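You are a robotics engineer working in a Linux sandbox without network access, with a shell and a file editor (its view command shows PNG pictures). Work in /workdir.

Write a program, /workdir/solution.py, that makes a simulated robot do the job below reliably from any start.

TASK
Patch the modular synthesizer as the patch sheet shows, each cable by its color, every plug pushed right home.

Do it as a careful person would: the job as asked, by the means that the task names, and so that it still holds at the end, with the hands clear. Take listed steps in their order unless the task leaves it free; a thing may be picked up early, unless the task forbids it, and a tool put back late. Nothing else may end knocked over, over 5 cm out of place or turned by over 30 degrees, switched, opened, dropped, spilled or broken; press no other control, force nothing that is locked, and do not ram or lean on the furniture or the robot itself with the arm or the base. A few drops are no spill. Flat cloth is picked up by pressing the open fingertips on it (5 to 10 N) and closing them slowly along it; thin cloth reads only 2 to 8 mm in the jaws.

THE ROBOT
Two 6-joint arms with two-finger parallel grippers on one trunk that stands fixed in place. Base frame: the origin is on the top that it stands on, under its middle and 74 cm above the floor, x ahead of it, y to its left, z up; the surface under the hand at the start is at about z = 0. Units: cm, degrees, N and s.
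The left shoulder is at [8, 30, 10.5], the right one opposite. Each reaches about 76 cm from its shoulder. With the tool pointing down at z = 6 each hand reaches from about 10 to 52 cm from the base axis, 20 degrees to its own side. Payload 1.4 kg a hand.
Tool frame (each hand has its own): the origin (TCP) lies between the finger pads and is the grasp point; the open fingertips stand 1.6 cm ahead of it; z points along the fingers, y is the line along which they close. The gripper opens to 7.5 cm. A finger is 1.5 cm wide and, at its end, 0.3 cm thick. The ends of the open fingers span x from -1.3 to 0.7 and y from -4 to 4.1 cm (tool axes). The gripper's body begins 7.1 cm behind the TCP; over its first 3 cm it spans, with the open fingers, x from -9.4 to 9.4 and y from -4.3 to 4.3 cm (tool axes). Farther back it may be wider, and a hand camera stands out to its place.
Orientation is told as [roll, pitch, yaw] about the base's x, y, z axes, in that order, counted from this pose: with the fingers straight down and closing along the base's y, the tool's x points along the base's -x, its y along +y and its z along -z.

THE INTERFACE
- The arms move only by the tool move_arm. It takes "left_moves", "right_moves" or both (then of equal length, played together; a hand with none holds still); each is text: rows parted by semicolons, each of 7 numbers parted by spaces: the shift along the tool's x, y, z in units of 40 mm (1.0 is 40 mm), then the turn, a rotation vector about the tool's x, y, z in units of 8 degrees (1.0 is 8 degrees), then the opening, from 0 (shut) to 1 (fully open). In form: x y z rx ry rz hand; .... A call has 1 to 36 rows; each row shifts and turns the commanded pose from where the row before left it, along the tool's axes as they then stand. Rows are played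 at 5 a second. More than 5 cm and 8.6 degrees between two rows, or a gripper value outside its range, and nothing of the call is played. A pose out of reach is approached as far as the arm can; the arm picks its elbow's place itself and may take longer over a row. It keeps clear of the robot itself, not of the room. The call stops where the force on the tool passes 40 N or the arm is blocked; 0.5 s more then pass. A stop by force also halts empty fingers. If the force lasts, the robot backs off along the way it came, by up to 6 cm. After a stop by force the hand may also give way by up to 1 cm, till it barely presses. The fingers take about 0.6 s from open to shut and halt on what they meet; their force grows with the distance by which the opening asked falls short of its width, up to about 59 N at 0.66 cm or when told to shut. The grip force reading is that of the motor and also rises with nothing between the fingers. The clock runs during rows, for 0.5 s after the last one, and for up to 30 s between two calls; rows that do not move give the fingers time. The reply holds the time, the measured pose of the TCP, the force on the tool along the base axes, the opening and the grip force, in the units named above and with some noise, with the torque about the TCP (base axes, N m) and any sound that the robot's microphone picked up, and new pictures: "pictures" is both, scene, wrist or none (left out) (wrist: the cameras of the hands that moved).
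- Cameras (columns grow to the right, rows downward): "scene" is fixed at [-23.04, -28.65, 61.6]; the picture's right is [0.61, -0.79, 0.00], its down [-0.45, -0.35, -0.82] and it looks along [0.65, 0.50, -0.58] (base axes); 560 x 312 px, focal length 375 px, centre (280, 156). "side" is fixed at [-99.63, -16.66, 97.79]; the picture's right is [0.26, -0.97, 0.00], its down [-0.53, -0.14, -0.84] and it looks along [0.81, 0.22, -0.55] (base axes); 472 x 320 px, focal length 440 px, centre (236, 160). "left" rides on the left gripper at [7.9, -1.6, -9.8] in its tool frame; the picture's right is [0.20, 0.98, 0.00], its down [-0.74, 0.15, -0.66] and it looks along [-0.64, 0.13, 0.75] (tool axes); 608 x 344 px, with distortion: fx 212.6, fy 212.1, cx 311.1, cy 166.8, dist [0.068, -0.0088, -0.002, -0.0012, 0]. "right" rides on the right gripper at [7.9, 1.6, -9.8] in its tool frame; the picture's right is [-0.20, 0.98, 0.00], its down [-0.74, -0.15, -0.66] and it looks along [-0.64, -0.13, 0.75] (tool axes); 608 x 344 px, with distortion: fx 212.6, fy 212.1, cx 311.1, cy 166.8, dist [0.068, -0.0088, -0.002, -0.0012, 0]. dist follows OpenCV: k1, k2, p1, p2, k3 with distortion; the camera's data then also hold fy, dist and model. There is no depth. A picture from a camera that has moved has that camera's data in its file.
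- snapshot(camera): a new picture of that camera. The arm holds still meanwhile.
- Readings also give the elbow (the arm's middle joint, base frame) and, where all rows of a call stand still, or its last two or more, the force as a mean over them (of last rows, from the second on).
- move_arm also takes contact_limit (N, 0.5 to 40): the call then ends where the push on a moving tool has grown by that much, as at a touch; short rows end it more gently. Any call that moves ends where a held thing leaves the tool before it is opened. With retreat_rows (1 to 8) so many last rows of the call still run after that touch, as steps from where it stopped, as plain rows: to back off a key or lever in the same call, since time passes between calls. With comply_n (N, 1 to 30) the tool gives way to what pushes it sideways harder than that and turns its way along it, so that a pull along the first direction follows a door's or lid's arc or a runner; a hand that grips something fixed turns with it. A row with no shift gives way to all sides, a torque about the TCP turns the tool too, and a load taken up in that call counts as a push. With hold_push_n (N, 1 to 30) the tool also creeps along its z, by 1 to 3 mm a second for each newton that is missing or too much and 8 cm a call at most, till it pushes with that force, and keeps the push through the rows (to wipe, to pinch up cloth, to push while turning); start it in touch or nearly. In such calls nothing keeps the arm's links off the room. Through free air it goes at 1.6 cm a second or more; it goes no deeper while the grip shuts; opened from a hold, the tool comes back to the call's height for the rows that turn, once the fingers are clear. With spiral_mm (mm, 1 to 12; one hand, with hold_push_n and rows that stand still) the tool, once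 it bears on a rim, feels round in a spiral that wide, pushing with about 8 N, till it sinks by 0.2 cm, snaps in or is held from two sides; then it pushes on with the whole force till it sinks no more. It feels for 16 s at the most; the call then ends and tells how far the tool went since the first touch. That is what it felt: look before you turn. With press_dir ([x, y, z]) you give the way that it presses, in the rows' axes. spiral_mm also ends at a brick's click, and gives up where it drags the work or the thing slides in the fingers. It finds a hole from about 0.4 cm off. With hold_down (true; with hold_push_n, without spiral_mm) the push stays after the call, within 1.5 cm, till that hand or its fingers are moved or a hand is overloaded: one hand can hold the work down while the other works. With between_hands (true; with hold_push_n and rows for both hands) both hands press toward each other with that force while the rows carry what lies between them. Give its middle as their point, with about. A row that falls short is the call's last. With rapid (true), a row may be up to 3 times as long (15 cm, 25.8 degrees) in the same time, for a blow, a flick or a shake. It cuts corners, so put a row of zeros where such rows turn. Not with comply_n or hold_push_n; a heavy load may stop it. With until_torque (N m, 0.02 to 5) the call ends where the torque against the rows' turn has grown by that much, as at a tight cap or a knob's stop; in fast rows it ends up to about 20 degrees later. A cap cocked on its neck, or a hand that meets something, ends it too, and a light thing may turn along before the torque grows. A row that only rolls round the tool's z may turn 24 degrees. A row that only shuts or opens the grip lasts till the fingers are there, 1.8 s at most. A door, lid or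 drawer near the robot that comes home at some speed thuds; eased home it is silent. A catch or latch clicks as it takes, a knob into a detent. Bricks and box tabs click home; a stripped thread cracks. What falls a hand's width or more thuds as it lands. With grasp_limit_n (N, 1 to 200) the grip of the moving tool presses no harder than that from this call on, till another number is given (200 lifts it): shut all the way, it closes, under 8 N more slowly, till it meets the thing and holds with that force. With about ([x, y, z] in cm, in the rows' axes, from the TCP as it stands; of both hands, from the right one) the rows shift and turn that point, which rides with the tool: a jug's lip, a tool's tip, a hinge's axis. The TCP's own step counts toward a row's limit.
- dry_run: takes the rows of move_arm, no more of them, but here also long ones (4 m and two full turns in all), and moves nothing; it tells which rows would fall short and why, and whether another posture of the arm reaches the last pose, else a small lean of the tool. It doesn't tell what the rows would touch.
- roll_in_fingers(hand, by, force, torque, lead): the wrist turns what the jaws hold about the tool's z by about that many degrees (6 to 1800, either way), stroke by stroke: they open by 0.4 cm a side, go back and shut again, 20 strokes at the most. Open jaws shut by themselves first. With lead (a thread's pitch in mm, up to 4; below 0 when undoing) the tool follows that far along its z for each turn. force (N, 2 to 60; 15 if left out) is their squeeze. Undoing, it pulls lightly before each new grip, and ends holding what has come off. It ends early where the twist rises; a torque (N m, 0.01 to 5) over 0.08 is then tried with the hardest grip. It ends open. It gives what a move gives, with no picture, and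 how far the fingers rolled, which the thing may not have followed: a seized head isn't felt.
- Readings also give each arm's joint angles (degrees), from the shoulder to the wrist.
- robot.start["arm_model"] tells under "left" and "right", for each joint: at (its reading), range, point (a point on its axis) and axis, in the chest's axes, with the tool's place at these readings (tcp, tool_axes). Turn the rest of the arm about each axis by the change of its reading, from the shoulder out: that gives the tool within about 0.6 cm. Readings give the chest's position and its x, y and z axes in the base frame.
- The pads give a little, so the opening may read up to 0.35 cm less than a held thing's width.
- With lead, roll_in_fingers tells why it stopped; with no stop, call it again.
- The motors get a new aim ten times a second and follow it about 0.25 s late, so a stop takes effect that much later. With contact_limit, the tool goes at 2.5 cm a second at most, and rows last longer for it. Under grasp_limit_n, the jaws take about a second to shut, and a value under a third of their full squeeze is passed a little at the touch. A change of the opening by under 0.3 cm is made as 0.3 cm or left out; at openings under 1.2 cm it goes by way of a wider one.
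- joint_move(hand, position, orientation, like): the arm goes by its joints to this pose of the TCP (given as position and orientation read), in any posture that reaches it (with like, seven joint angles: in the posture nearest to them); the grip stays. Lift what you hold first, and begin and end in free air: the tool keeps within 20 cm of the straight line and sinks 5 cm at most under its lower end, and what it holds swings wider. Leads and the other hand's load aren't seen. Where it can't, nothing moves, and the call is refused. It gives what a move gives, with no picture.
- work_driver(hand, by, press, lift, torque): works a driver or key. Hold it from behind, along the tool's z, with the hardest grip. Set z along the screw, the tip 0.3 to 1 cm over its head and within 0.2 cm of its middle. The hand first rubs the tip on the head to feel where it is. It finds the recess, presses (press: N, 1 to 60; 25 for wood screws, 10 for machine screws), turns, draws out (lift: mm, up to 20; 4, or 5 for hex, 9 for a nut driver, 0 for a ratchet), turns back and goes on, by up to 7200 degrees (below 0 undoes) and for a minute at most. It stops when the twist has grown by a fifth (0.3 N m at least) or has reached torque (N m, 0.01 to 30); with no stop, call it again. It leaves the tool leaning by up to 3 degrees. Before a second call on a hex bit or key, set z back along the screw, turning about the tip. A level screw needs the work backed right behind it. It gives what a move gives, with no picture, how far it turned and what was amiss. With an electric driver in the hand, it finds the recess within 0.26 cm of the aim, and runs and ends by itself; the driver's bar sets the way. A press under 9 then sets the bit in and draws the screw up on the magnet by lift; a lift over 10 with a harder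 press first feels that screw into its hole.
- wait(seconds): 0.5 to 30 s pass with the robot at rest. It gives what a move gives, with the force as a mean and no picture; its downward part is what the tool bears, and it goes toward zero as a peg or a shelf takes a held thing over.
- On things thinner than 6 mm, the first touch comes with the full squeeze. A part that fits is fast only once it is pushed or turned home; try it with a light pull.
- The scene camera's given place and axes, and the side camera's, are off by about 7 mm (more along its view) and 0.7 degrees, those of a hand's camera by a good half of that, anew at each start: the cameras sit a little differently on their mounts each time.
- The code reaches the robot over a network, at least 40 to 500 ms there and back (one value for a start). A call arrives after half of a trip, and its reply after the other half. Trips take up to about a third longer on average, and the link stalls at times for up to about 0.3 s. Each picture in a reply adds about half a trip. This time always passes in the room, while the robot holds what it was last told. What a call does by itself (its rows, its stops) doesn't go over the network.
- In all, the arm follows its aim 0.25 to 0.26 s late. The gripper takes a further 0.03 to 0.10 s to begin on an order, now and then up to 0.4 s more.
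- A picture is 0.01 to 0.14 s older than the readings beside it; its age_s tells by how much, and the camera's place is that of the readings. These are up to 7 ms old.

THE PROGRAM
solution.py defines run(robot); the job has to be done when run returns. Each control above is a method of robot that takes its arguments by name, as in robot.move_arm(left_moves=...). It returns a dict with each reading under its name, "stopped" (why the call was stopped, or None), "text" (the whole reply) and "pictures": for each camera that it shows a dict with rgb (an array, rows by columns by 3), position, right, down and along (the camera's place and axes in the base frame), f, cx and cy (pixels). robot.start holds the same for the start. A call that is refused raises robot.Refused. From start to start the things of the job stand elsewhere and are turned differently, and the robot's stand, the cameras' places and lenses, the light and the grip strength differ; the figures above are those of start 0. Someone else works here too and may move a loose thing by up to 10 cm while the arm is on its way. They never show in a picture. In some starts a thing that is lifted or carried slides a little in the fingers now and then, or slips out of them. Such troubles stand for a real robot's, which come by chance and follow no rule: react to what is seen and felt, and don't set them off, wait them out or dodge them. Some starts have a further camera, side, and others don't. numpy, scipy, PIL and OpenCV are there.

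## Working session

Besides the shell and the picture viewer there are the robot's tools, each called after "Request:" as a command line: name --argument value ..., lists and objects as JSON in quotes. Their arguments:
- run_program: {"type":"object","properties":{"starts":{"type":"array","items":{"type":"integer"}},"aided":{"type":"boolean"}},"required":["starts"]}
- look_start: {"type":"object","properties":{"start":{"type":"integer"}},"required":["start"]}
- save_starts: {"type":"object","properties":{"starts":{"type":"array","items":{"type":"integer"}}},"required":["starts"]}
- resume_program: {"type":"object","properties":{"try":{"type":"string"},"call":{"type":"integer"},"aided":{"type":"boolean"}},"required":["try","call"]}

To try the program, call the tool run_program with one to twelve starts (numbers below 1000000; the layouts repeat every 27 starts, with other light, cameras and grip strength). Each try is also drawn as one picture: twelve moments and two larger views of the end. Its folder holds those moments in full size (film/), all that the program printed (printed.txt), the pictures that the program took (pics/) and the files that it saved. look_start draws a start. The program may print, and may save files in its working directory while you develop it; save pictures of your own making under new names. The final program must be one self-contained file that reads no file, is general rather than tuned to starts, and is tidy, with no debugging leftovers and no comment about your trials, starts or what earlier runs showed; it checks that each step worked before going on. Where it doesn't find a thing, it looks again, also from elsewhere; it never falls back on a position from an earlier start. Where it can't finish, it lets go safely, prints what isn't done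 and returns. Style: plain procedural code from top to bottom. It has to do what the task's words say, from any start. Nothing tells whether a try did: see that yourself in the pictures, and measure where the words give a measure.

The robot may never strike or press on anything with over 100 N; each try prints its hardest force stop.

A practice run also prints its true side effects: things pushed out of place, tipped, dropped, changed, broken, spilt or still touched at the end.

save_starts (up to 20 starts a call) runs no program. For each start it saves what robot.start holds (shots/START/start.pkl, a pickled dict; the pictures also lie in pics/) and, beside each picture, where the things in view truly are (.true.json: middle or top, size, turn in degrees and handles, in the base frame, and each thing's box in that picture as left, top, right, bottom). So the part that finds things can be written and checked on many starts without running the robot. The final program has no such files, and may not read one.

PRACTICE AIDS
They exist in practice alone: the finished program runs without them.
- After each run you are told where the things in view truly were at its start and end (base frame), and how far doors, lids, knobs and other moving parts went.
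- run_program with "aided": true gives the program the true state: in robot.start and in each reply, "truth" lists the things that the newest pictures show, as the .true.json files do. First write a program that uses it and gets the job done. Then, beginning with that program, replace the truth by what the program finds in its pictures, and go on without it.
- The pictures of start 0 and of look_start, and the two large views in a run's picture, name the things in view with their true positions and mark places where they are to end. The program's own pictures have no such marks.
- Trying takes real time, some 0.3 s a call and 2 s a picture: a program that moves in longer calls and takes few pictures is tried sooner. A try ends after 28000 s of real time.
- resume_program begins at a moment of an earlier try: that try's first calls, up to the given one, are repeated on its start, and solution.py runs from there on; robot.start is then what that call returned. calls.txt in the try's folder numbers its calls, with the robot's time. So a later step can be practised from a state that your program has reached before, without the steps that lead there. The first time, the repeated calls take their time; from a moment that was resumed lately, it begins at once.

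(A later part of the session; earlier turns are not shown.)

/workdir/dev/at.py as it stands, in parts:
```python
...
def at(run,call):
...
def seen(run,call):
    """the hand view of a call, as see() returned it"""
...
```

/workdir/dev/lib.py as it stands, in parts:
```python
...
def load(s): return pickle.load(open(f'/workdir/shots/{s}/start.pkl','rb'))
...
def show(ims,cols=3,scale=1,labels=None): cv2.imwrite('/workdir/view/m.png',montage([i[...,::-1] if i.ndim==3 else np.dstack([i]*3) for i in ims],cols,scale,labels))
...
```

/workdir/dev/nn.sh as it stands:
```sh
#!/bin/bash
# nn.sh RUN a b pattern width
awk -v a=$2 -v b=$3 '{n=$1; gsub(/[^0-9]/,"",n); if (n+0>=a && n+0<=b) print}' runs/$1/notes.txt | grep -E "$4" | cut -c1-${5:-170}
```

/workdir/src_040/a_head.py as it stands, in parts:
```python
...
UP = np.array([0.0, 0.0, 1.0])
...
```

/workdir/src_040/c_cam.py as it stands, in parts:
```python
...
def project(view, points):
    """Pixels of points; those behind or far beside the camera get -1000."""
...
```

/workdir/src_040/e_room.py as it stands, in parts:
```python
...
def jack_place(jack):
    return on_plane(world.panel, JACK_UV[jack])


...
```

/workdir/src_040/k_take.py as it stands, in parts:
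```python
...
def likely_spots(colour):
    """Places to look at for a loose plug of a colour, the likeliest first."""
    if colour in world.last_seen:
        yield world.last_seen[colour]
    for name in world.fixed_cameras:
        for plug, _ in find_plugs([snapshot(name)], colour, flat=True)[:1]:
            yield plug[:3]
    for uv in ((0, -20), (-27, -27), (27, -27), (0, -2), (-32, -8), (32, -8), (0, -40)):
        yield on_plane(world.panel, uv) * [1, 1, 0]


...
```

View /workdir/view/m.png

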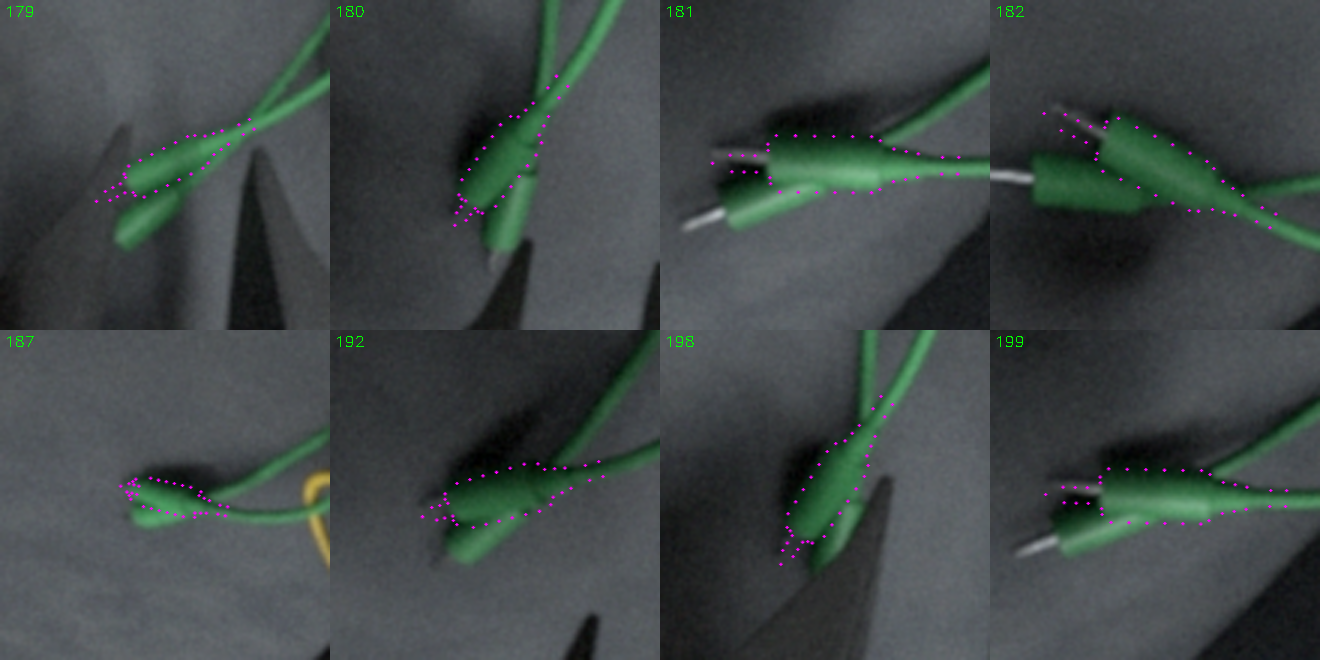

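```bash
cd /workdir && dev/nn.sh 040_start59 240 256 'locate|choose|refit|close_on|RAISED' 250; python3 - <<'EOF'
import pickle
L=[e for e in pickle.load(open('/workdir/runs/040_start59/log.pkl','rb'))[1:] if e[0]=='call']
print([(n,L[n-1][3].get('left_grip_width')) for n in range(248,254)])
EOF
echo; dev/nn.sh 040_start73 545 634 'watched|set_down|##|insert |RAISED|snap|STOP' 170
```

```text
[247 t837] refit_plug [view+ green [33.99 15.81  1.25 -0.86 -0.4  -0.32] [ 0.03 -0.74 -0.67]] -> [[34.01 15.82  1.23 -0.86 -0.39 -0.34] 0.61]
[247 t837] refit_plug [view- green [33.99 15.81  1.25 -0.86 -0.4  -0.32] [ 0.3  -0.49 -0.82]] -> [[34.   15.85  1.22 -0.86 -0.38 -0.34] 0.68]
[247 t837] locate [green] -> [[33.99 15.81  1.25 -0.86 -0.38 -0.33]] [([34.3, 15.6, 1.0], -72.0, 70), ([33.8, 13.9, 0.6], -58.0, 90)]
[247 t837] choose_grasp [[[33.99 15.81  1.25 -0.86 -0.38 -0.33]] green dict 0.60] -> <left s80 t9 c0.1 [33.99 15.81  1.25 -0.86 -0.38 -0.33]>
[248 t843] refit_plug [view- green [33.99 15.81  1.25 -0.86 -0.38 -0.33] [ 0.47  0.31 -0.83]] -> [[34.13 15.87  1.34 -0.88 -0.35 -0.33] 0.48]
[248 t843] refit_plug [view- green [35.29 16.38  1.74 -0.86 -0.38 -0.33] [ 0.47  0.31 -0.83]] -> [[34.86 15.99  1.36 -0.85 -0.4  -0.33] 0.35]
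[248 t843] refit_plug [view- green [32.7  15.24  0.75 -0.86 -0.38 -0.33] [ 0.47  0.31 -0.83]] -> [[33.51 14.23  0.84 -0.77 -0.53 -0.34] 0.50]
[249 t845] refit_plug [view- green [34.13 15.87  1.34 -0.88 -0.35 -0.33] [ 0.54  0.33 -0.77]] -> [[34.13 15.78  1.31 -0.88 -0.34 -0.33] 0.63]
[249 t845] refit_plug [view- green [35.44 16.39  1.84 -0.88 -0.35 -0.33] [ 0.54  0.33 -0.77]] -> [[34.37 15.94  0.9  -0.88 -0.34 -0.33] 0.57]
[249 t845] refit_plug [view- green [32.81 15.34  0.85 -0.88 -0.35 -0.33] [ 0.54  0.33 -0.77]] -> [[33.89 15.61  1.72 -0.88 -0.34 -0.33] 0.55]
[251 t854] close_on [left [34.13 15.78  1.31 -0.88 -0.34 -0.33] False] RAISED the fingers did not close on the plug's body
[251 t854] take [<left s80 t9 c0.1 [33.99 15.81  1.25 -0.86 -0.38 -0.33]> green] RAISED the fingers did not close on the plug's body
[251 t854] plug_in [green [out 1]] RAISED the fingers did not close on the plug's body
[(248, 3.81), (249, 3.81), (250, 3.81), (251, 2.16), (252, 2.14), (253, 2.65)]

[547 t1507] set_down [right [ 57.68 -22.33   5.  ] 25.55] -> [ 57.72 -22.27   4.73] rel [ 0.06  1.04 -0.27] z7.6 al-1 sd-1 [([57.4, -22.9, 7.6], -17.0, 2)]
[553 t1522] set_down [right [ 58.02 -23.28   4.73] 25.55] -> [ 57.98 -23.23   4.16] rel [-0.12  0.07 -0.84] z7.0 al-1 sd-1 [([57.6, -23.7, 7.0], -17.0, 2)]
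[553 t1522] insert [right [in 9]] -> 25.55
[555 t1528] ## bear z7.0 al-1 sd-1 ht57 slant59/57 w1.12 F-1 g14 => z6.7 al-1 sd-1 ht56 slant57/57 w1.12 F10 g14
[557 t1533] ## bear z6.7 al-1 sd-1 ht57 slant58/57 w1.12 F1 g14 => z6.7 al-3 sd-3 ht29 slant32/57 w1.12 F2 g14
[560 t1541] ## bear z6.7 al-3 sd-3 ht29 slant32/29 w1.09 F0 g26 => z6.7 al-1 sd-1 ht29 slant29/29 w1.09 F9 g26
[561 t1545] ## bear z6.7 al-1 sd-1 ht29 slant29/29 w1.09 F9 g26 => z6.6 al-1 sd-1 ht28 slant29/29 w1.09 F16 g27
[564 t1550] ## push_in z6.7 al-3 sd-3 ht29 slant32/29 w1.12 F0 g13 => z6.5 al-0 sd-0 ht29 slant29/0 w2.57 F3 g0
[567 t1556] ## regrip z6.5 al-0 sd-0 ht29 slant29/0 w2.57 F3 g0 => z6.5 al-1 sd-1 ht29 slant30/0 w1.09 F0 g51
[569 t1562] ## bear z6.5 al-1 sd-1 ht29 slant30/0 w1.09 F0 g28 => z6.5 al-1 sd-1 ht28 slant30/0 w1.09 F7 g28
[570 t1567] ## bear z6.5 al-1 sd-1 ht28 slant30/0 w1.09 F7 g28 => z6.5 al-1 sd-1 ht28 slant28/0 w1.09 F15 g29
[573 t1572] ## push_in z6.5 al-1 sd-1 ht29 slant30/0 w1.09 F0 g51 => z6.4 al-0 sd-0 ht28 slant28/0 w2.57 F1 g0
[577 t1579] ## regrip z6.4 al-0 sd-0 ht28 slant28/0 w2.57 F1 g0 => z6.4 al-0 sd-0 ht29 slant29/0 w1.09 F0 g51
[579 t1585] ## bear z6.4 al-0 sd-0 ht29 slant29/0 w1.09 F-0 g28 => z6.4 al-1 sd-1 ht28 slant30/0 w1.09 F8 g28
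[580 t1590] ## bear z6.4 al-1 sd-1 ht28 slant30/0 w1.09 F8 g28 => z6.4 al-1 sd-1 ht27 slant28/0 w1.09 F16 g29
[583 t1595] ## push_in z6.4 al-0 sd-0 ht29 slant29/0 w1.09 F0 g51 => z6.4 al-1 sd-1 ht28 slant28/0 w2.57 F1 g0
[584 t1598] plug_in [white [in 9]] RAISED the plug did not snap home
[592 t1612] ## regrip z6.4 al-0 sd-0 ht34 slant34/0 w2.61 F0 g0 => z6.4 al-0 sd-0 ht34 slant34/0 w1.09 F-0 g51
[594 t1618] ## bear z6.4 al-0 sd-0 ht34 slant34/0 w1.09 F0 g28 => z6.4 al-2 sd-1 ht34 slant35/0 w1.09 F10 g28
[595 t1623] ## bear z6.4 al-2 sd-1 ht34 slant35/0 w1.09 F10 g28 => z6.4 al-1 sd-0 ht33 slant34/0 w1.09 F16 g29
[598 t1628] ## push_in z6.4 al-0 sd-0 ht34 slant34/0 w1.09 F-0 g51 => z6.4 al-1 sd-0 ht33 slant34/0 w2.57 F-1 g0
[601 t1633] ## regrip z6.4 al-1 sd-0 ht33 slant34/0 w2.57 F-1 g0 => z6.4 al-1 sd-0 ht34 slant35/0 w1.09 F0 g57
[603 t1640] ## bear z6.4 al-0 sd-0 ht34 slant34/0 w1.09 F0 g28 => z6.4 al-2 sd-1 ht34 slant36/0 w1.09 F9 g28
[604 t1644] ## bear z6.4 al-2 sd-1 ht34 slant36/0 w1.09 F9 g28 => z6.4 al-1 sd-0 ht34 slant34/0 w1.09 F15 g28
[607 t1649] ## push_in z6.4 al-1 sd-0 ht34 slant35/0 w1.09 F0 g57 => z6.4 al-0 sd-0 ht34 slant34/0 w2.57 F0 g0
[608 t1652] plug_in [white [in 9]] RAISED the plug did not snap home
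[616 t1666] ## regrip z6.4 al-0 sd-0 ht40 slant40/0 w2.61 F-0 g0 => z6.4 al-1 sd-0 ht40 slant41/0 w1.09 F0 g56
[618 t1672] ## bear z6.4 al-1 sd-0 ht40 slant41/0 w1.09 F-0 g28 => z6.4 al-1 sd-0 ht40 slant41/0 w1.09 F9 g28
[619 t1677] ## bear z6.4 al-1 sd-0 ht40 slant41/0 w1.09 F9 g28 => z6.4 al-1 sd-0 ht39 slant40/0 w1.09 F16 g28
[622 t1682] ## push_in z6.4 al-1 sd-0 ht40 slant41/0 w1.09 F0 g56 => z6.4 al-1 sd-0 ht40 slant41/0 w2.61 F1 g0
[626 t1689] ## regrip z6.4 al-1 sd-0 ht40 slant41/0 w2.61 F1 g0 => z6.4 al-1 sd-0 ht40 slant41/0 w1.09 F0 g56
[628 t1695] ## bear z6.4 al-1 sd-0 ht40 slant41/0 w1.09 F0 g28 => z6.4 al-1 sd-0 ht40 slant41/0 w1.09 F8 g28
[629 t1700] ## bear z6.4 al-1 sd-0 ht40 slant41/0 w1.09 F8 g28 => z6.4 al-1 sd-0 ht39 slant40/0 w1.09 F16 g29
[632 t1705] ## push_in z6.4 al-1 sd-0 ht40 slant41/0 w1.09 F0 g56 => z6.4 al-1 sd-0 ht40 slant41/0 w2.61 F1 g0
[633 t1708] plug_in [white [in 9]] RAISED the plug did not snap home
```

```bash
cd /workdir/dev && cat > t81.py <<'EOF'
exec(open('/workdir/dev/at.py').read())
L=[e for e in pickle.load(open('/workdir/runs/040_start73/log.pkl','rb'))[1:] if e[0]=='call']
for n in list(range(558,565))+list(range(592,599))+list(range(616,623)):
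    r=L[n-1][3]; k=L[n-1][2]; T=[t for t in r.get('truth',[]) if t['name']=='white plug' and t['centre'][0]>55]
    print(n,len(k.get('right_moves','').split(';')),np.array(r['right_position']),np.array(r['right_contact_force']),r['right_grip_width'],r['right_grip_force'],np.array(r['right_joint angles']).round(0),r['stopped'],T[0]['centre'] if T else '')
# third-stage presses over all runs
out=[]
for d in sorted(glob.glob('/workdir/runs/0[34][90]_start*')):
    if not d.split('/')[-1][:3] in('039','040'): continue
    L=[e for e in pickle.load(open(d+'/log.pkl','rb'))[1:] if e[0]=='call']
    for n,e in enumerate(L):
        if e[2].get('grasp_limit_n')==30:
            a='left' if 'left_moves' in e[2] else 'right'; rows=len(e[2][a+'_moves'].split(';'))
            if 7<=rows<=9: out.append((d[-2:],n+1,e[3][a+'_contact_force'][2],'snap' in str(e[3].get('heard'))))
print([(a,round(f)) for a,n,f,s in out if s]); print([(a,round(f)) for a,n,f,s in out if not s])
EOF
python3 t81.py 2>&1 | cut -c1-900
```

```text
558 2 [ 57.18 -23.95   7.16] [-0.4  0.   0.2] 1.12 12.9 [  5.  40.   0.  65.  48.  81. -20.] None [57.8, -23.6, 6.7]
559 1 [ 57.18 -23.94   7.17] [0.4 0.2 0.1] 1.09 26.5 [  5.  40.   0.  65.  48.  81. -20.] None [57.8, -23.6, 6.7]
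560 21 [ 56.97 -24.04   6.89] [-0.1  1.3  9.3] 1.09 25.9 [  5.  40.   0.  65.  48.  81. -20.] None [57.7, -23.7, 6.7]
561 20 [ 56.79 -23.97   6.63] [ 1.7  1.1 15.7] 1.09 26.9 [  5.  40.   0.  65.  49.  80. -20.] None [57.7, -23.7, 6.6]
562 8 [ 56.5  -24.33   5.66] [-1.2  2.4 25.3] 1.09 26.2 [  5.  41.   0.  65.  50.  80. -20.] None [57.7, -23.7, 6.5]
563 5 [ 57.07 -24.1    6.87] [-0.4  0.2  3.5] 1.09 26.7 [  5.  40.   0.  64.  49.  80. -20.] None [57.7, -23.7, 6.5]
564 1 [ 57.06 -23.9    6.88] [-0.1  1.1  3.3] 2.57 0.1 [  5.  40.   0.  64.  49.  80. -20.] None [57.7, -23.7, 6.5]
592 1 [ 57.53 -23.86   7.77] [ 1.4  0.  -0.2] 1.09 51.2 [  3.  39.   0.  65.  48.  70. -36.] None [57.7, -23.7, 6.4]
593 1 [ 57.5  -23.93   7.75] [-1.7 -0.3  0.2] 1.09 28.1 [  3.  39.   0.  65.  48.  70. -36.] None [57.7, -23.7, 6.4]
594 21 [ 57.47 -23.87   7.49] [ 2.6  0.3 10.5] 1.09 28.5 [  3.  40.   0.  64.  49.  70. -36.] None [57.7, -23.6, 6.4]
595 20 [ 57.27 -23.96   7.32] [ 1.8  0.5 15.8] 1.09 29.0 [  3.  41.   0.  64.  50.  69. -36.] None [57.7, -23.7, 6.4]
596 8 [ 57.04 -24.3    6.39] [-2.1  1.9 24.9] 1.09 28.9 [  2.  42.   0.  62.  52.  70. -36.] None [57.7, -23.7, 6.4]
597 5 [ 57.58 -24.14   7.67] [-1.2 -0.7  0.3] 1.09 28.5 [  2.  41.   0.  62.  51.  69. -36.] None [57.7, -23.7, 6.4]
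598 1 [ 57.56 -24.15   7.65] [-1.7  0.5 -0.6] 2.57 0.1 [  2.  41.   0.  62.  51.  69. -36.] None [57.7, -23.7, 6.4]
616 1 [ 57.55 -24.07   7.74] [1.8 0.2 0.5] 1.09 55.6 [  0.  41.   0.  63.  52.  58. -53.] None [57.7, -23.6, 6.4]
617 1 [ 57.55 -24.05   7.74] [ 4.4 -0.6 -0.2] 1.09 28.1 [  0.  41.   0.  63.  52.  58. -53.] None [57.7, -23.6, 6.4]
618 21 [ 57.52 -24.     7.46] [1.4 0.2 9. ] 1.09 27.9 [  0.  42.   0.  63.  52.  57. -53.] None [57.7, -23.6, 6.4]
619 20 [ 57.36 -24.07   7.26] [ 2.8 -0.9 16.5] 1.09 27.9 [ -0.  42.   0.  62.  54.  57. -53.] None [57.7, -23.7, 6.4]
620 8 [ 57.13 -24.43   6.36] [-1.5  1.4 23.8] 1.09 28.2 [ -0.  44.   0.  61.  55.  57. -53.] None [57.7, -23.7, 6.4]
621 5 [ 57.61 -24.12   7.64] [ 4.9 -0.3  5.2] 1.09 28.3 [ -0.  43.   0.  61.  54.  57. -53.] None [57.7, -23.7, 6.4]
622 1 [ 57.33 -24.08   7.22] [4.  0.1 1.4] 2.61 0.0 [ -0.  43.   0.  62.  54.  57. -53.] None [57.7, -23.6, 6.4]
[('20', 26), ('20', 23), ('21', 23), ('21', 22), ('21', 24), ('41', 26), ('41', 24), ('42', 28), ('42', 25), ('42', 26), ('54', 27), ('55', 22), ('59', 23), ('59', 23), ('73', 27), ('79', 24)]
[('22', 25), ('25', 29), ('25', 29), ('27', 28), ('27', 0), ('41', 3), ('41', -1), ('73', 25), ('73', 25), ('73', 24), ('73', 25), ('73', 24), ('73', 24), ('73', 24), ('73', 26), ('73', 26), ('73', 24), ('73', 25), ('73', 24), ('73', 25), ('73', 23), ('73', 26), ('73', 23), ('73', 25), ('73', 26), ('73', 26), ('73', 25), ('73', 25), ('73', 24), ('73', 25), ('73', 23), ('73', 23), ('79', 30)]
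```

```bash
cd /workdir; grep -h "STOP.*block" runs/0*/notes.txt | cut -c1-260 | sed 's/^\[[0-9]* t[0-9]*\] //' | sort | uniq -c | sort -rn | head -8
```

```text
      4 STOP stopped in row 7 (right hand): the arm was blocked; the commanded pose is now the measured one []
      4 STOP stopped in row 3 (right hand): the arm was blocked; the commanded pose is now the measured one []
      3 STOP stopped in row 9 (left hand): the arm was blocked; the commanded pose is now the measured one []
      3 STOP stopped in row 21 (left hand): the arm was blocked; the commanded pose is now the measured one []
      2 STOP stopped in row 8 (right hand): the arm was blocked; the commanded pose is now the measured one []
      2 STOP stopped in row 7 (left hand): the arm was blocked; the commanded pose is now the measured one []
      2 STOP stopped in row 5 (right hand): the arm was blocked; the commanded pose is now the measured one []
      2 STOP stopped in row 1 (right hand): the arm was blocked; the commanded pose is now the measured one []
```

```bash
cd /workdir/dev && cat > t82.py <<'EOF'
exec(open('/workdir/dev/at.py').read())
run='040_start73'; ims=[]; labs=[]
ns=[int(re.match(r'\[(\d+)',l)[1]) for l in open(f'/workdir/runs/{run}/notes.txt') if '   see' in l]
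for n in [x for x in ns if 545<=x<=616][:9]+[x for x in ns if x>=700][:3]:
    v=seen(run,n); pl=np.r_[jack_place(('in',9))+UP*1.2,-UP]
    c=np.clip(np.round(project(v,pl[None,:3])[0]).astype(int),50,np.array(v['grey'].shape[::-1])-50)-50
    ims.append(cv2.resize(np.uint8(255*(v['rgb'][c[1]:c[1]+100,c[0]:c[0]+100]/255.)**.8),None,fx=3,fy=3,interpolation=cv2.INTER_CUBIC)); labs.append(str(n))
show(ims,4,1,labs)
EOF
python3 t82.py
```

```text
(no output)
```

View /workdir/view/m.png

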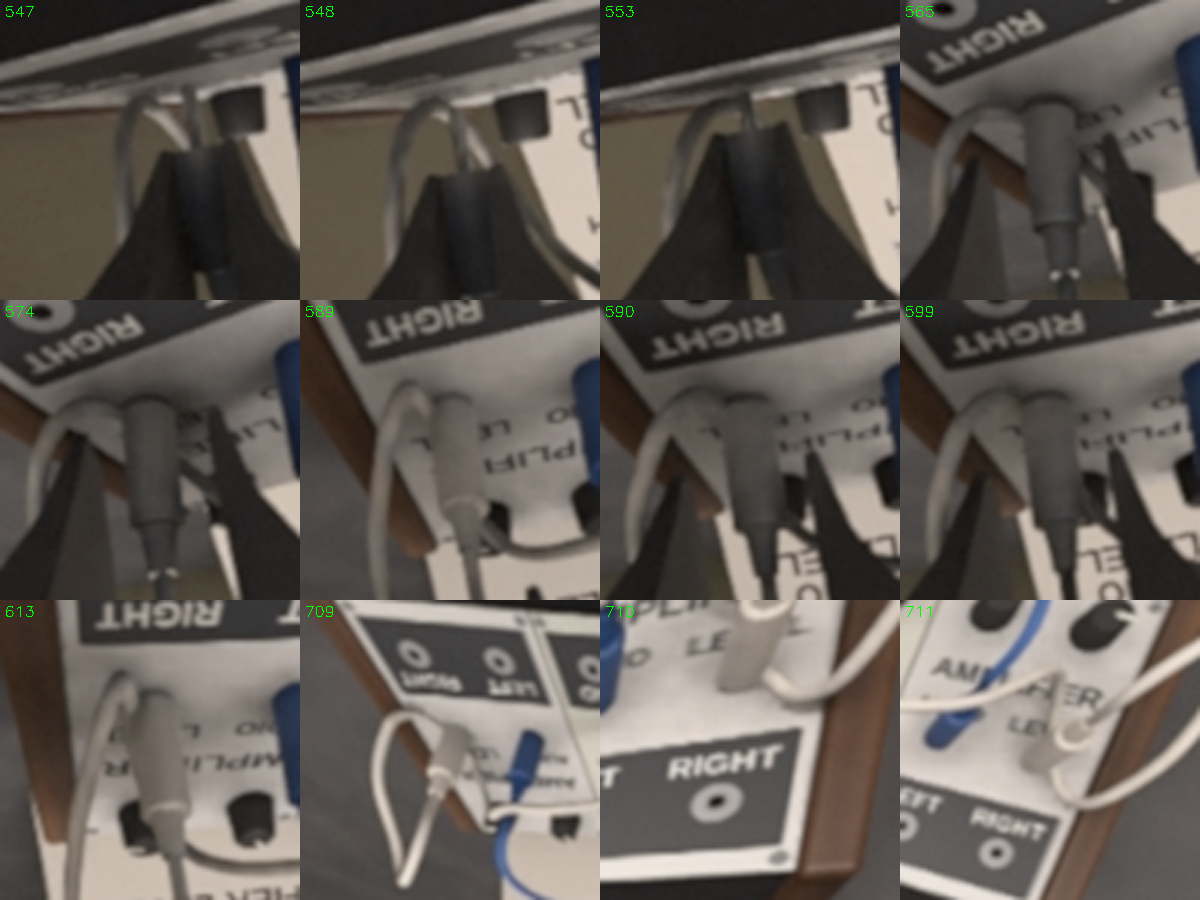

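```bash
cd /workdir && grep -c "z6\.[45] " runs/03[89]_start*/notes.txt runs/040_start*/notes.txt | grep -v ":0" | sed 's/runs.//; s/.notes.txt//' | tr '\n' ' '; echo; grep -h "STOP" runs/040_start*/notes.txt | cut -c1-210; python3 - <<'EOF'
import pickle,glob,re
import numpy as np
for d in sorted(glob.glob('/workdir/runs/040_start*')):
    L=[e for e in pickle.load(open(d+'/log.pkl','rb'))[1:] if e[0]=='call']; lines=open(d+'/notes.txt').read().split('\n')
    for i,l in enumerate(lines):
        if '] close_on' in l and 'RAISED' in l:
            n=int(re.match(r'\[(\d+)',l)[1]); a=re.search(r'close_on \[(\w+)',l)[1]
            g=[x for x in lines[:i] if 'choose_grasp' in x][-1]; col=g.split(' dict')[0].split()[-1]
            anew='take_anew' in lines[i+1]
            print(d[-2:],n,a[0],col,'anew'*anew,[L[k][3][a+'_grip_width'] for k in(n-2,n-1)],l.split('RAISED')[1][4:12],re.search(r'\[\w+ (\[.*?\])',l)[1].replace('  ',' '),g.split('-> ')[1][:20],[(t['centre'],t['yaw'],t['tilt']) for t in L[n-1][3].get('truth',[]) if t['name']==col+' plug' and t['centre'][2]<6])
EOF
```

```text
038_start10:9 038_start11:2 038_start12:4 038_start14:7 038_start15:7 038_start16:8 038_start17:10 038_start9:9 039_start20:6 039_start21:3 039_start22:5 039_start23:6 039_start24:6 039_start25:2 039_start27:4 039_start37:2 039_start41:7 039_start42:3 040_start54:5 040_start58:6 040_start59:1 040_start72:2 040_start73:104 040_start76:3 040_start78:2 040_start79:10 040_start80:8 
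[474 t1358] STOP stopped in row 16 (left hand): the held thing left the tool; the commanded pose is now the measured one []
[69 t188] STOP None ["left hand out of reach, approached as far as the arm can: row 1 (row 1: the arm can't take that pose from this posture; short by 0.0 cm and 4.0 degrees)"]
[446 t1178] STOP None ["left hand out of reach, approached as far as the arm can: row 17 (row 17: the arm would meet the robot's body; short by 0.7 cm and 1.0 degrees)"]
[144 t384] STOP stopped in row 4 (left hand): the held thing left the tool; the commanded pose is now the measured one []
[177 t532] STOP stopped in row 3 (right hand): the force on the tool passed its limit at 40 N (the readings are from after the stop); the commanded pose is now the measured one []
[296 t843] STOP stopped in row 5 (right hand): the force on the tool passed its limit at 40 N (the readings are from after the stop); the commanded pose is now the measured one []
54 30 l yellow anew [1.81, 0.0]  fingers [33.25 40.61 0.6 -0.62 0.78 0. ] <left s90 t4 c1.5 [3 [([35.0, 41.6, 0.6], -135.0, 90), ([33.6, 41.1, 0.6], -144.0, 90)]
54 41 l yellow  [3.01, 2.21]  fingers [33.48 40.97 0.6 -0.56 0.83 0. ] <left s56 t34 c1.8 [ [([34.7, 41.5, 1.0], -141.0, 99), ([33.6, 41.1, 0.6], -148.0, 90)]
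54 61 l yellow  [3.01, 0.0]  fingers [35.02 41.37 0.6 -0.64 0.76 0. ] <left s80 t10 c1.9 [ [([35.0, 41.7, 0.6], -138.0, 90), ([33.5, 41.2, 0.6], -148.0, 90)]
55 29 r yellow anew [1.82, 0.19]  fingers [ 19.22 -20.75  0.6  -0.98 -0.19  0. ] <right s90 t0 c1.8 [ [([15.9, -16.7, 0.6], -85.0, 90), ([16.5, -20.7, 0.8], -88.0, 100)]
59 251 l green  [3.81, 2.16]  fingers [34.13 15.78 1.31 -0.88 -0.34 -0.33] <left s80 t9 c0.1 [3 [([34.1, 16.0, 1.0], -74.0, 70), ([33.6, 14.5, 0.6], -64.0, 90)]
67 246 r green  [3.67, 0.25]  fingers [ 39.09 -16.18  5.6  0.98 -0.2  0. ] <right s80 t10 c16.0 [([39.9, -16.7, 5.6], 73.0, 90)]
67 267 r green anew [1.82, 1.04]  grip is [ 24.59 -29.12  0.6  0.26 -0.97  0. ] <right s100 t16 c17. [([26.0, -30.5, 1.0], -12.0, 106)]
73 33 r yellow anew [1.82, 0.0]  fingers [ 18.34 -15.79  0.6  -0.34 -0.94  0. ] <right s80 t10 c1.8  [([18.1, -16.5, 0.7], -15.0, 87), ([19.4, -17.0, 0.6], -25.0, 90)]
73 44 r yellow  [3.0, 0.0]  fingers [ 18.25 -15.92  0.73 -0.29 -0.95  0.09] <right s61 t34 c2.3  [([17.8, -16.2, 0.6], -16.0, 90), ([19.3, -17.1, 0.6], -23.0, 90)]
73 278 r green  [3.8, 0.0]  fingers [11.8  5.48 0.69 -0.94 0.22 -0.27] <right s44 t31 c0.8  [([11.6, 5.6, 0.6], -105.0, 90), ([11.3, 3.8, 0.6], -112.0, 90)]
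73 345 r green anew [1.82, 1.09]  grip is [ 20.45 -14.87  0.6  -0.98 -0.22  0. ] <right s100 t17 c1.5 [([19.1, -15.0, 1.0], -88.0, 106)]
80 201 r green  [3.0, 0.0]  fingers [ 22.88 -17.83  0.74 -0.43 -0.89 -0.1 ] <right s80 t4 c0.9 [ [([23.1, -17.9, 0.6], -25.0, 90), ([21.3, -16.7, 0.8], -42.0, 82)]
80 368 r blue anew [1.79, 1.05]  grip is [ 38.  -41.14  0.6  -0.66 -0.75  0. ] <right s130 t40 c6.8 [([37.2, -42.0, 0.9], -44.0, 100), ([63.2, -45.9, 0.6], 44.0, 90)]
```

```bash
cd /workdir && for x in "54 33 40" "54 44 60" "73 36 43" "73 270 277" "80 192 200"; do set -- $x; echo "-- $1"; dev/nn.sh 040_start$1 $2 $3 'locate|find_plugs \[\[view. view.\] (yellow|green)\]|choose' 260 | sed 's/  */ /g; s/find_plugs//; s/choose_grasp.*->/choose/'; done; dev/nn.sh 040_start79 1 999 '##.*z6\.[45] |snap' 130 | grep -B1 -A1 'z6.[45]' | head -14
```

```text
-- 54
[36 t105]  [[view- view+] yellow] -> [[[33.3 40.93 0.82 -0.56 0.83 -0. ] 0.61]]
[36 t105] locate [yellow] -> [[33.3 40.93 0.6 -0.57 0.82 0. ]] [([35.0, 41.5, 0.6], -135.0, 90), ([33.5, 41.0, 0.6], -144.0, 90)]
[36 t105]  [[view- view+] green] -> [[[47.31 45.87 0.87 -0.87 0.48 0.02] 0.66] [[45.53 42.58 0.81 -0.88 0.47 0.07] 0.55]]
[36 t105] choose <left s56 t34 c1.8 [33.3 40.93 0.6 -0.57 0.82 0. ]>
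-- 54
[47 t133]  [[view- view+] yellow] -> [[[34.1 39.97 0.7 -0.53 0.84 -0.1 ] 0.38]]
[48 t138]  [[view+ view-] yellow] -> [[[33.67 40.42 0.5 -0.56 0.83 0.03] 0.41]]
[49 t142]  [[view- view-] yellow] -> [[[33.47 41.15 0.82 -0.68 0.71 -0.21] 0.36]]
[54 t155]  [[view- view-] yellow] -> []
[55 t158]  [[view- view-] yellow] -> [[[34.65 41.67 0.55 -0.64 0.77 0.02] 0.39]]
[56 t162]  [[view- view-] yellow] -> [[[34.77 41.36 0.82 -0.63 0.78 0.01] 0.63] [[33.33 40.74 0.92 -0.52 0.85 0.05] 0.60]]
[56 t162] locate [yellow] -> [[34.77 41.36 0.6 -0.63 0.78 0. ]] [([34.9, 41.6, 0.6], -138.0, 90), ([33.5, 41.1, 0.6], -149.0, 90)]
[56 t162]  [[view- view-] green] -> [[[45.44 42.27 0.85 -0.76 0.64 -0.14] 0.67]]
[56 t162] choose <left s80 t10 c1.9 [34.77 41.36 0.6 -0.63 0.78 0. ]>
-- 73
[39 t124]  [[view+ view+] yellow] -> [[[ 18.26 -15.9 0.81 -0.3 -0.95 0.1 ] 0.62]]
[39 t124] locate [yellow] -> [[ 18.26 -15.9 0.73 -0.29 -0.95 0.09]] [([17.9, -16.3, 0.6], -17.0, 90), ([19.4, -17.0, 0.6], -24.0, 90)]
[39 t124]  [[view+ view+] green] -> []
[39 t124] choose <right s61 t34 c2.3 [ 18.26 -15.9 0.73 -0.29 -0.95 0.09]>
-- 73
[270 t767]  [[view- view-] green] -> []
[271 t770]  [[view- view-] green] -> [[[11.67 5.52 0.87 -0.84 0.53 -0.12] 0.47]]
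[272 t773]  [[view- view-] green] -> [[[11.77 5.54 0.69 -0.96 0.27 -0.07] 0.67] [[11.55 3.56 0.5 -0.92 0.4 0. ] 0.58]]
[272 t773] locate [green] -> [[11.77 5.54 0.69 -0.94 0.19 -0.27]] [([11.6, 5.4, 0.7], -104.0, 85), ([11.4, 3.5, 0.6], -114.0, 90)]
[272 t773]  [[view- view-] yellow] -> []
[272 t773] choose <right s44 t31 c0.8 [11.77 5.54 0.69 -0.94 0.19 -0.27]>
-- 80
[194 t561]  [[view+ view+] green] -> [[[ 22.89 -18.24 0.78 -0.39 -0.91 -0.16] 0.49]]
[195 t564]  [[view+ view+] green] -> [[[ 22.96 -18.19 0.75 -0.48 -0.87 -0.07] 0.50]]
[196 t571]  [[view+ view+] green] -> [[[ 22.82 -18.09 0.86 -0.44 -0.89 -0.09] 0.63] [[ 21.45 -16.52 1. -0.73 -0.65 -0.21] 0.59]]
[196 t571] locate [green] -> [[ 22.82 -18.09 0.74 -0.44 -0.89 -0.1 ]] [([22.6, -18.4, 0.7], -27.0, 83), ([21.1, -16.8, 0.8], -45.0, 78)]
[196 t571]  [[view+ view+] yellow] -> []
[196 t571] choose <right s80 t4 c0.9 [ 22.82 -18.09 0.74 -0.44 -0.89 -0.1 ]>
[40 t128] heard snap
[81 t252] ## bear z6.7 al-3 sd1 ht25 slant27/25 w1.09 F0 g29 => z6.5 al-2 sd1 ht24 slant25/25 w1.09 F13 g29
[82 t252] heard snap
[82 t257] ## bear z6.5 al-2 sd1 ht24 slant25/25 w1.09 F13 g29 => z6.2 al-0 sd0 ht22 slant22/25 w1.09 F18 g29
[125 t384] heard snap
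--
[245 t725] heard snap
[278 t827] ## bear z6.6 al-3 sd0 ht23 slant26/24 w1.09 F12 g30 => z6.4 al-2 sd0 ht22 slant24/24 w1.09 F19 g29
[281 t833] ## push_in z6.7 al-4 sd0 ht24 slant28/24 w1.12 F-1 g14 => z6.4 al-1 sd0 ht23 slant24/0 w2.58 F1 g0
[284 t838] ## regrip z6.4 al-1 sd0 ht23 slant24/0 w2.58 F1 g0 => z6.4 al-1 sd0 ht24 slant25/0 w1.09 F0 g52
[286 t844] ## bear z6.4 al-1 sd0 ht24 slant25/0 w1.09 F-0 g32 => z6.4 al-2 sd0 ht23 slant25/0 w1.09 F12 g31
[287 t844] heard snap
[287 t849] ## bear z6.4 al-2 sd0 ht23 slant25/0 w1.09 F12 g31 => z6.2 al-0 sd0 ht21 slant21/0 w1.09 F19 g32
[289 t852] ## push_in z6.4 al-1 sd0 ht24 slant25/0 w1.09 F0 g52 => z6.2 al-0 sd0 ht22 slant22/0 w2.58 F1 g0
```

```bash
cd /workdir && dev/nn.sh 040_start79 168 182 '##|insert |RAISED|snap|STOP|connect|set_down' 150; dev/nn.sh 040_start80 288 300 '##|insert |RAISED|snap|STOP|connect|set_down' 150; dev/nn.sh 040_start61 138 150 '##|insert |RAISED|snap|STOP|connect|set_down' 150;  dev/nn.sh 040_start54 468 478 '##|insert |RAISED|snap|STOP|connect|set_down|close_on|choose' 150; dev/nn.sh 040_start58 440 450 '##|insert |RAISED|snap|STOP|connect|set_down|close_on|choose' 150
```

```text
[177 t532] STOP stopped in row 3 (right hand): the force on the tool passed its limit at 40 N (the readings are from after the stop); the commanded po
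[177 t533] ## bear z1.1 al-90 sd1 ht0 slant90/90 w1.12 F-0 g13 RAISED the arm was stopped
[177 t533] ## take_anew z4.2 al-91 sd1 ht1 slant90/90 w1.05 F0 g52 RAISED the arm was stopped
[177 t533] plug_in [green [out 1]] RAISED the arm was stopped
[289 t825] ## push_in z6.5 al-2 sd2 ht24 slant26/24 w1.13 F0 g14 => z6.2 al-1 sd1 ht24 slant25/0 w2.61 F-0 g0
[290 t828] connect [green [out 1]] -> True
[290 t828] >> connect [green [in 6]]
[296 t843] STOP stopped in row 5 (right hand): the force on the tool passed its limit at 40 N (the readings are from after the stop); the commanded po
[296 t845] take [<right s90 t47 c2.9 [26.45 -5.    1.73 -0.15 -0.78 -0.61]> green] RAISED the arm was stopped
[296 t845] plug_in [green [in 6]] RAISED the arm was stopped
[143 t384] >> insert [left [in 4]]
[144 t384] STOP stopped in row 4 (left hand): the held thing left the tool; the commanded pose is now the measured one []
[144 t386] size_up RAISED the arm was stopped
[144 t386] insert [left [in 4]] RAISED the arm was stopped
[144 t386] plug_in [red [in 4]] RAISED the arm was stopped
[473 t1358] close_on [left [19.17 20.9   0.6  -0.99  0.13  0.  ] True] -> None [-0.3   0.1   1.01  0.81  0.    0.58] 0.82 z4.2 al-90 sd9 ht36 slant54/
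[473 t1358] ## take_anew z5.4 al-56 sd-0 ht42 slant98/100 w1.06 F-1 g59 => z4.2 al-90 sd9 ht36 slant54/54 w0.82 F-1 g59
[473 t1358] >> insert [left [in 9]]
[474 t1358] STOP stopped in row 16 (left hand): the held thing left the tool; the commanded pose is now the measured one []
[474 t1362] size_up RAISED the arm was stopped
[474 t1362] insert [left [in 9]] RAISED the arm was stopped
[474 t1362] plug_in [white [in 9]] RAISED the arm was stopped
[444 t1176] set_down [left [28.32  9.36  5.05] -37.67] -> [28.2   9.42  4.6 ] rel [-0.49 -0.03 -0.4 ] z7.1 al-0 sd0 [([27.9, 8.9, 7.1], -130.0, 0)]
[444 t1176] insert [left [out 6]] -> -37.67
[446 t1178] STOP None ["left hand out of reach, approached as far as the arm can: row 17 (row 17: the arm would meet the robot's body; short by 0.7 cm
[446 t1182] ## bear z7.1 al-0 sd0 ht57 slant57/57 w1.1 F-1 g15 RAISED the arm was stopped
[446 t1182] plug_in [white [out 6]] RAISED the arm was stopped
```

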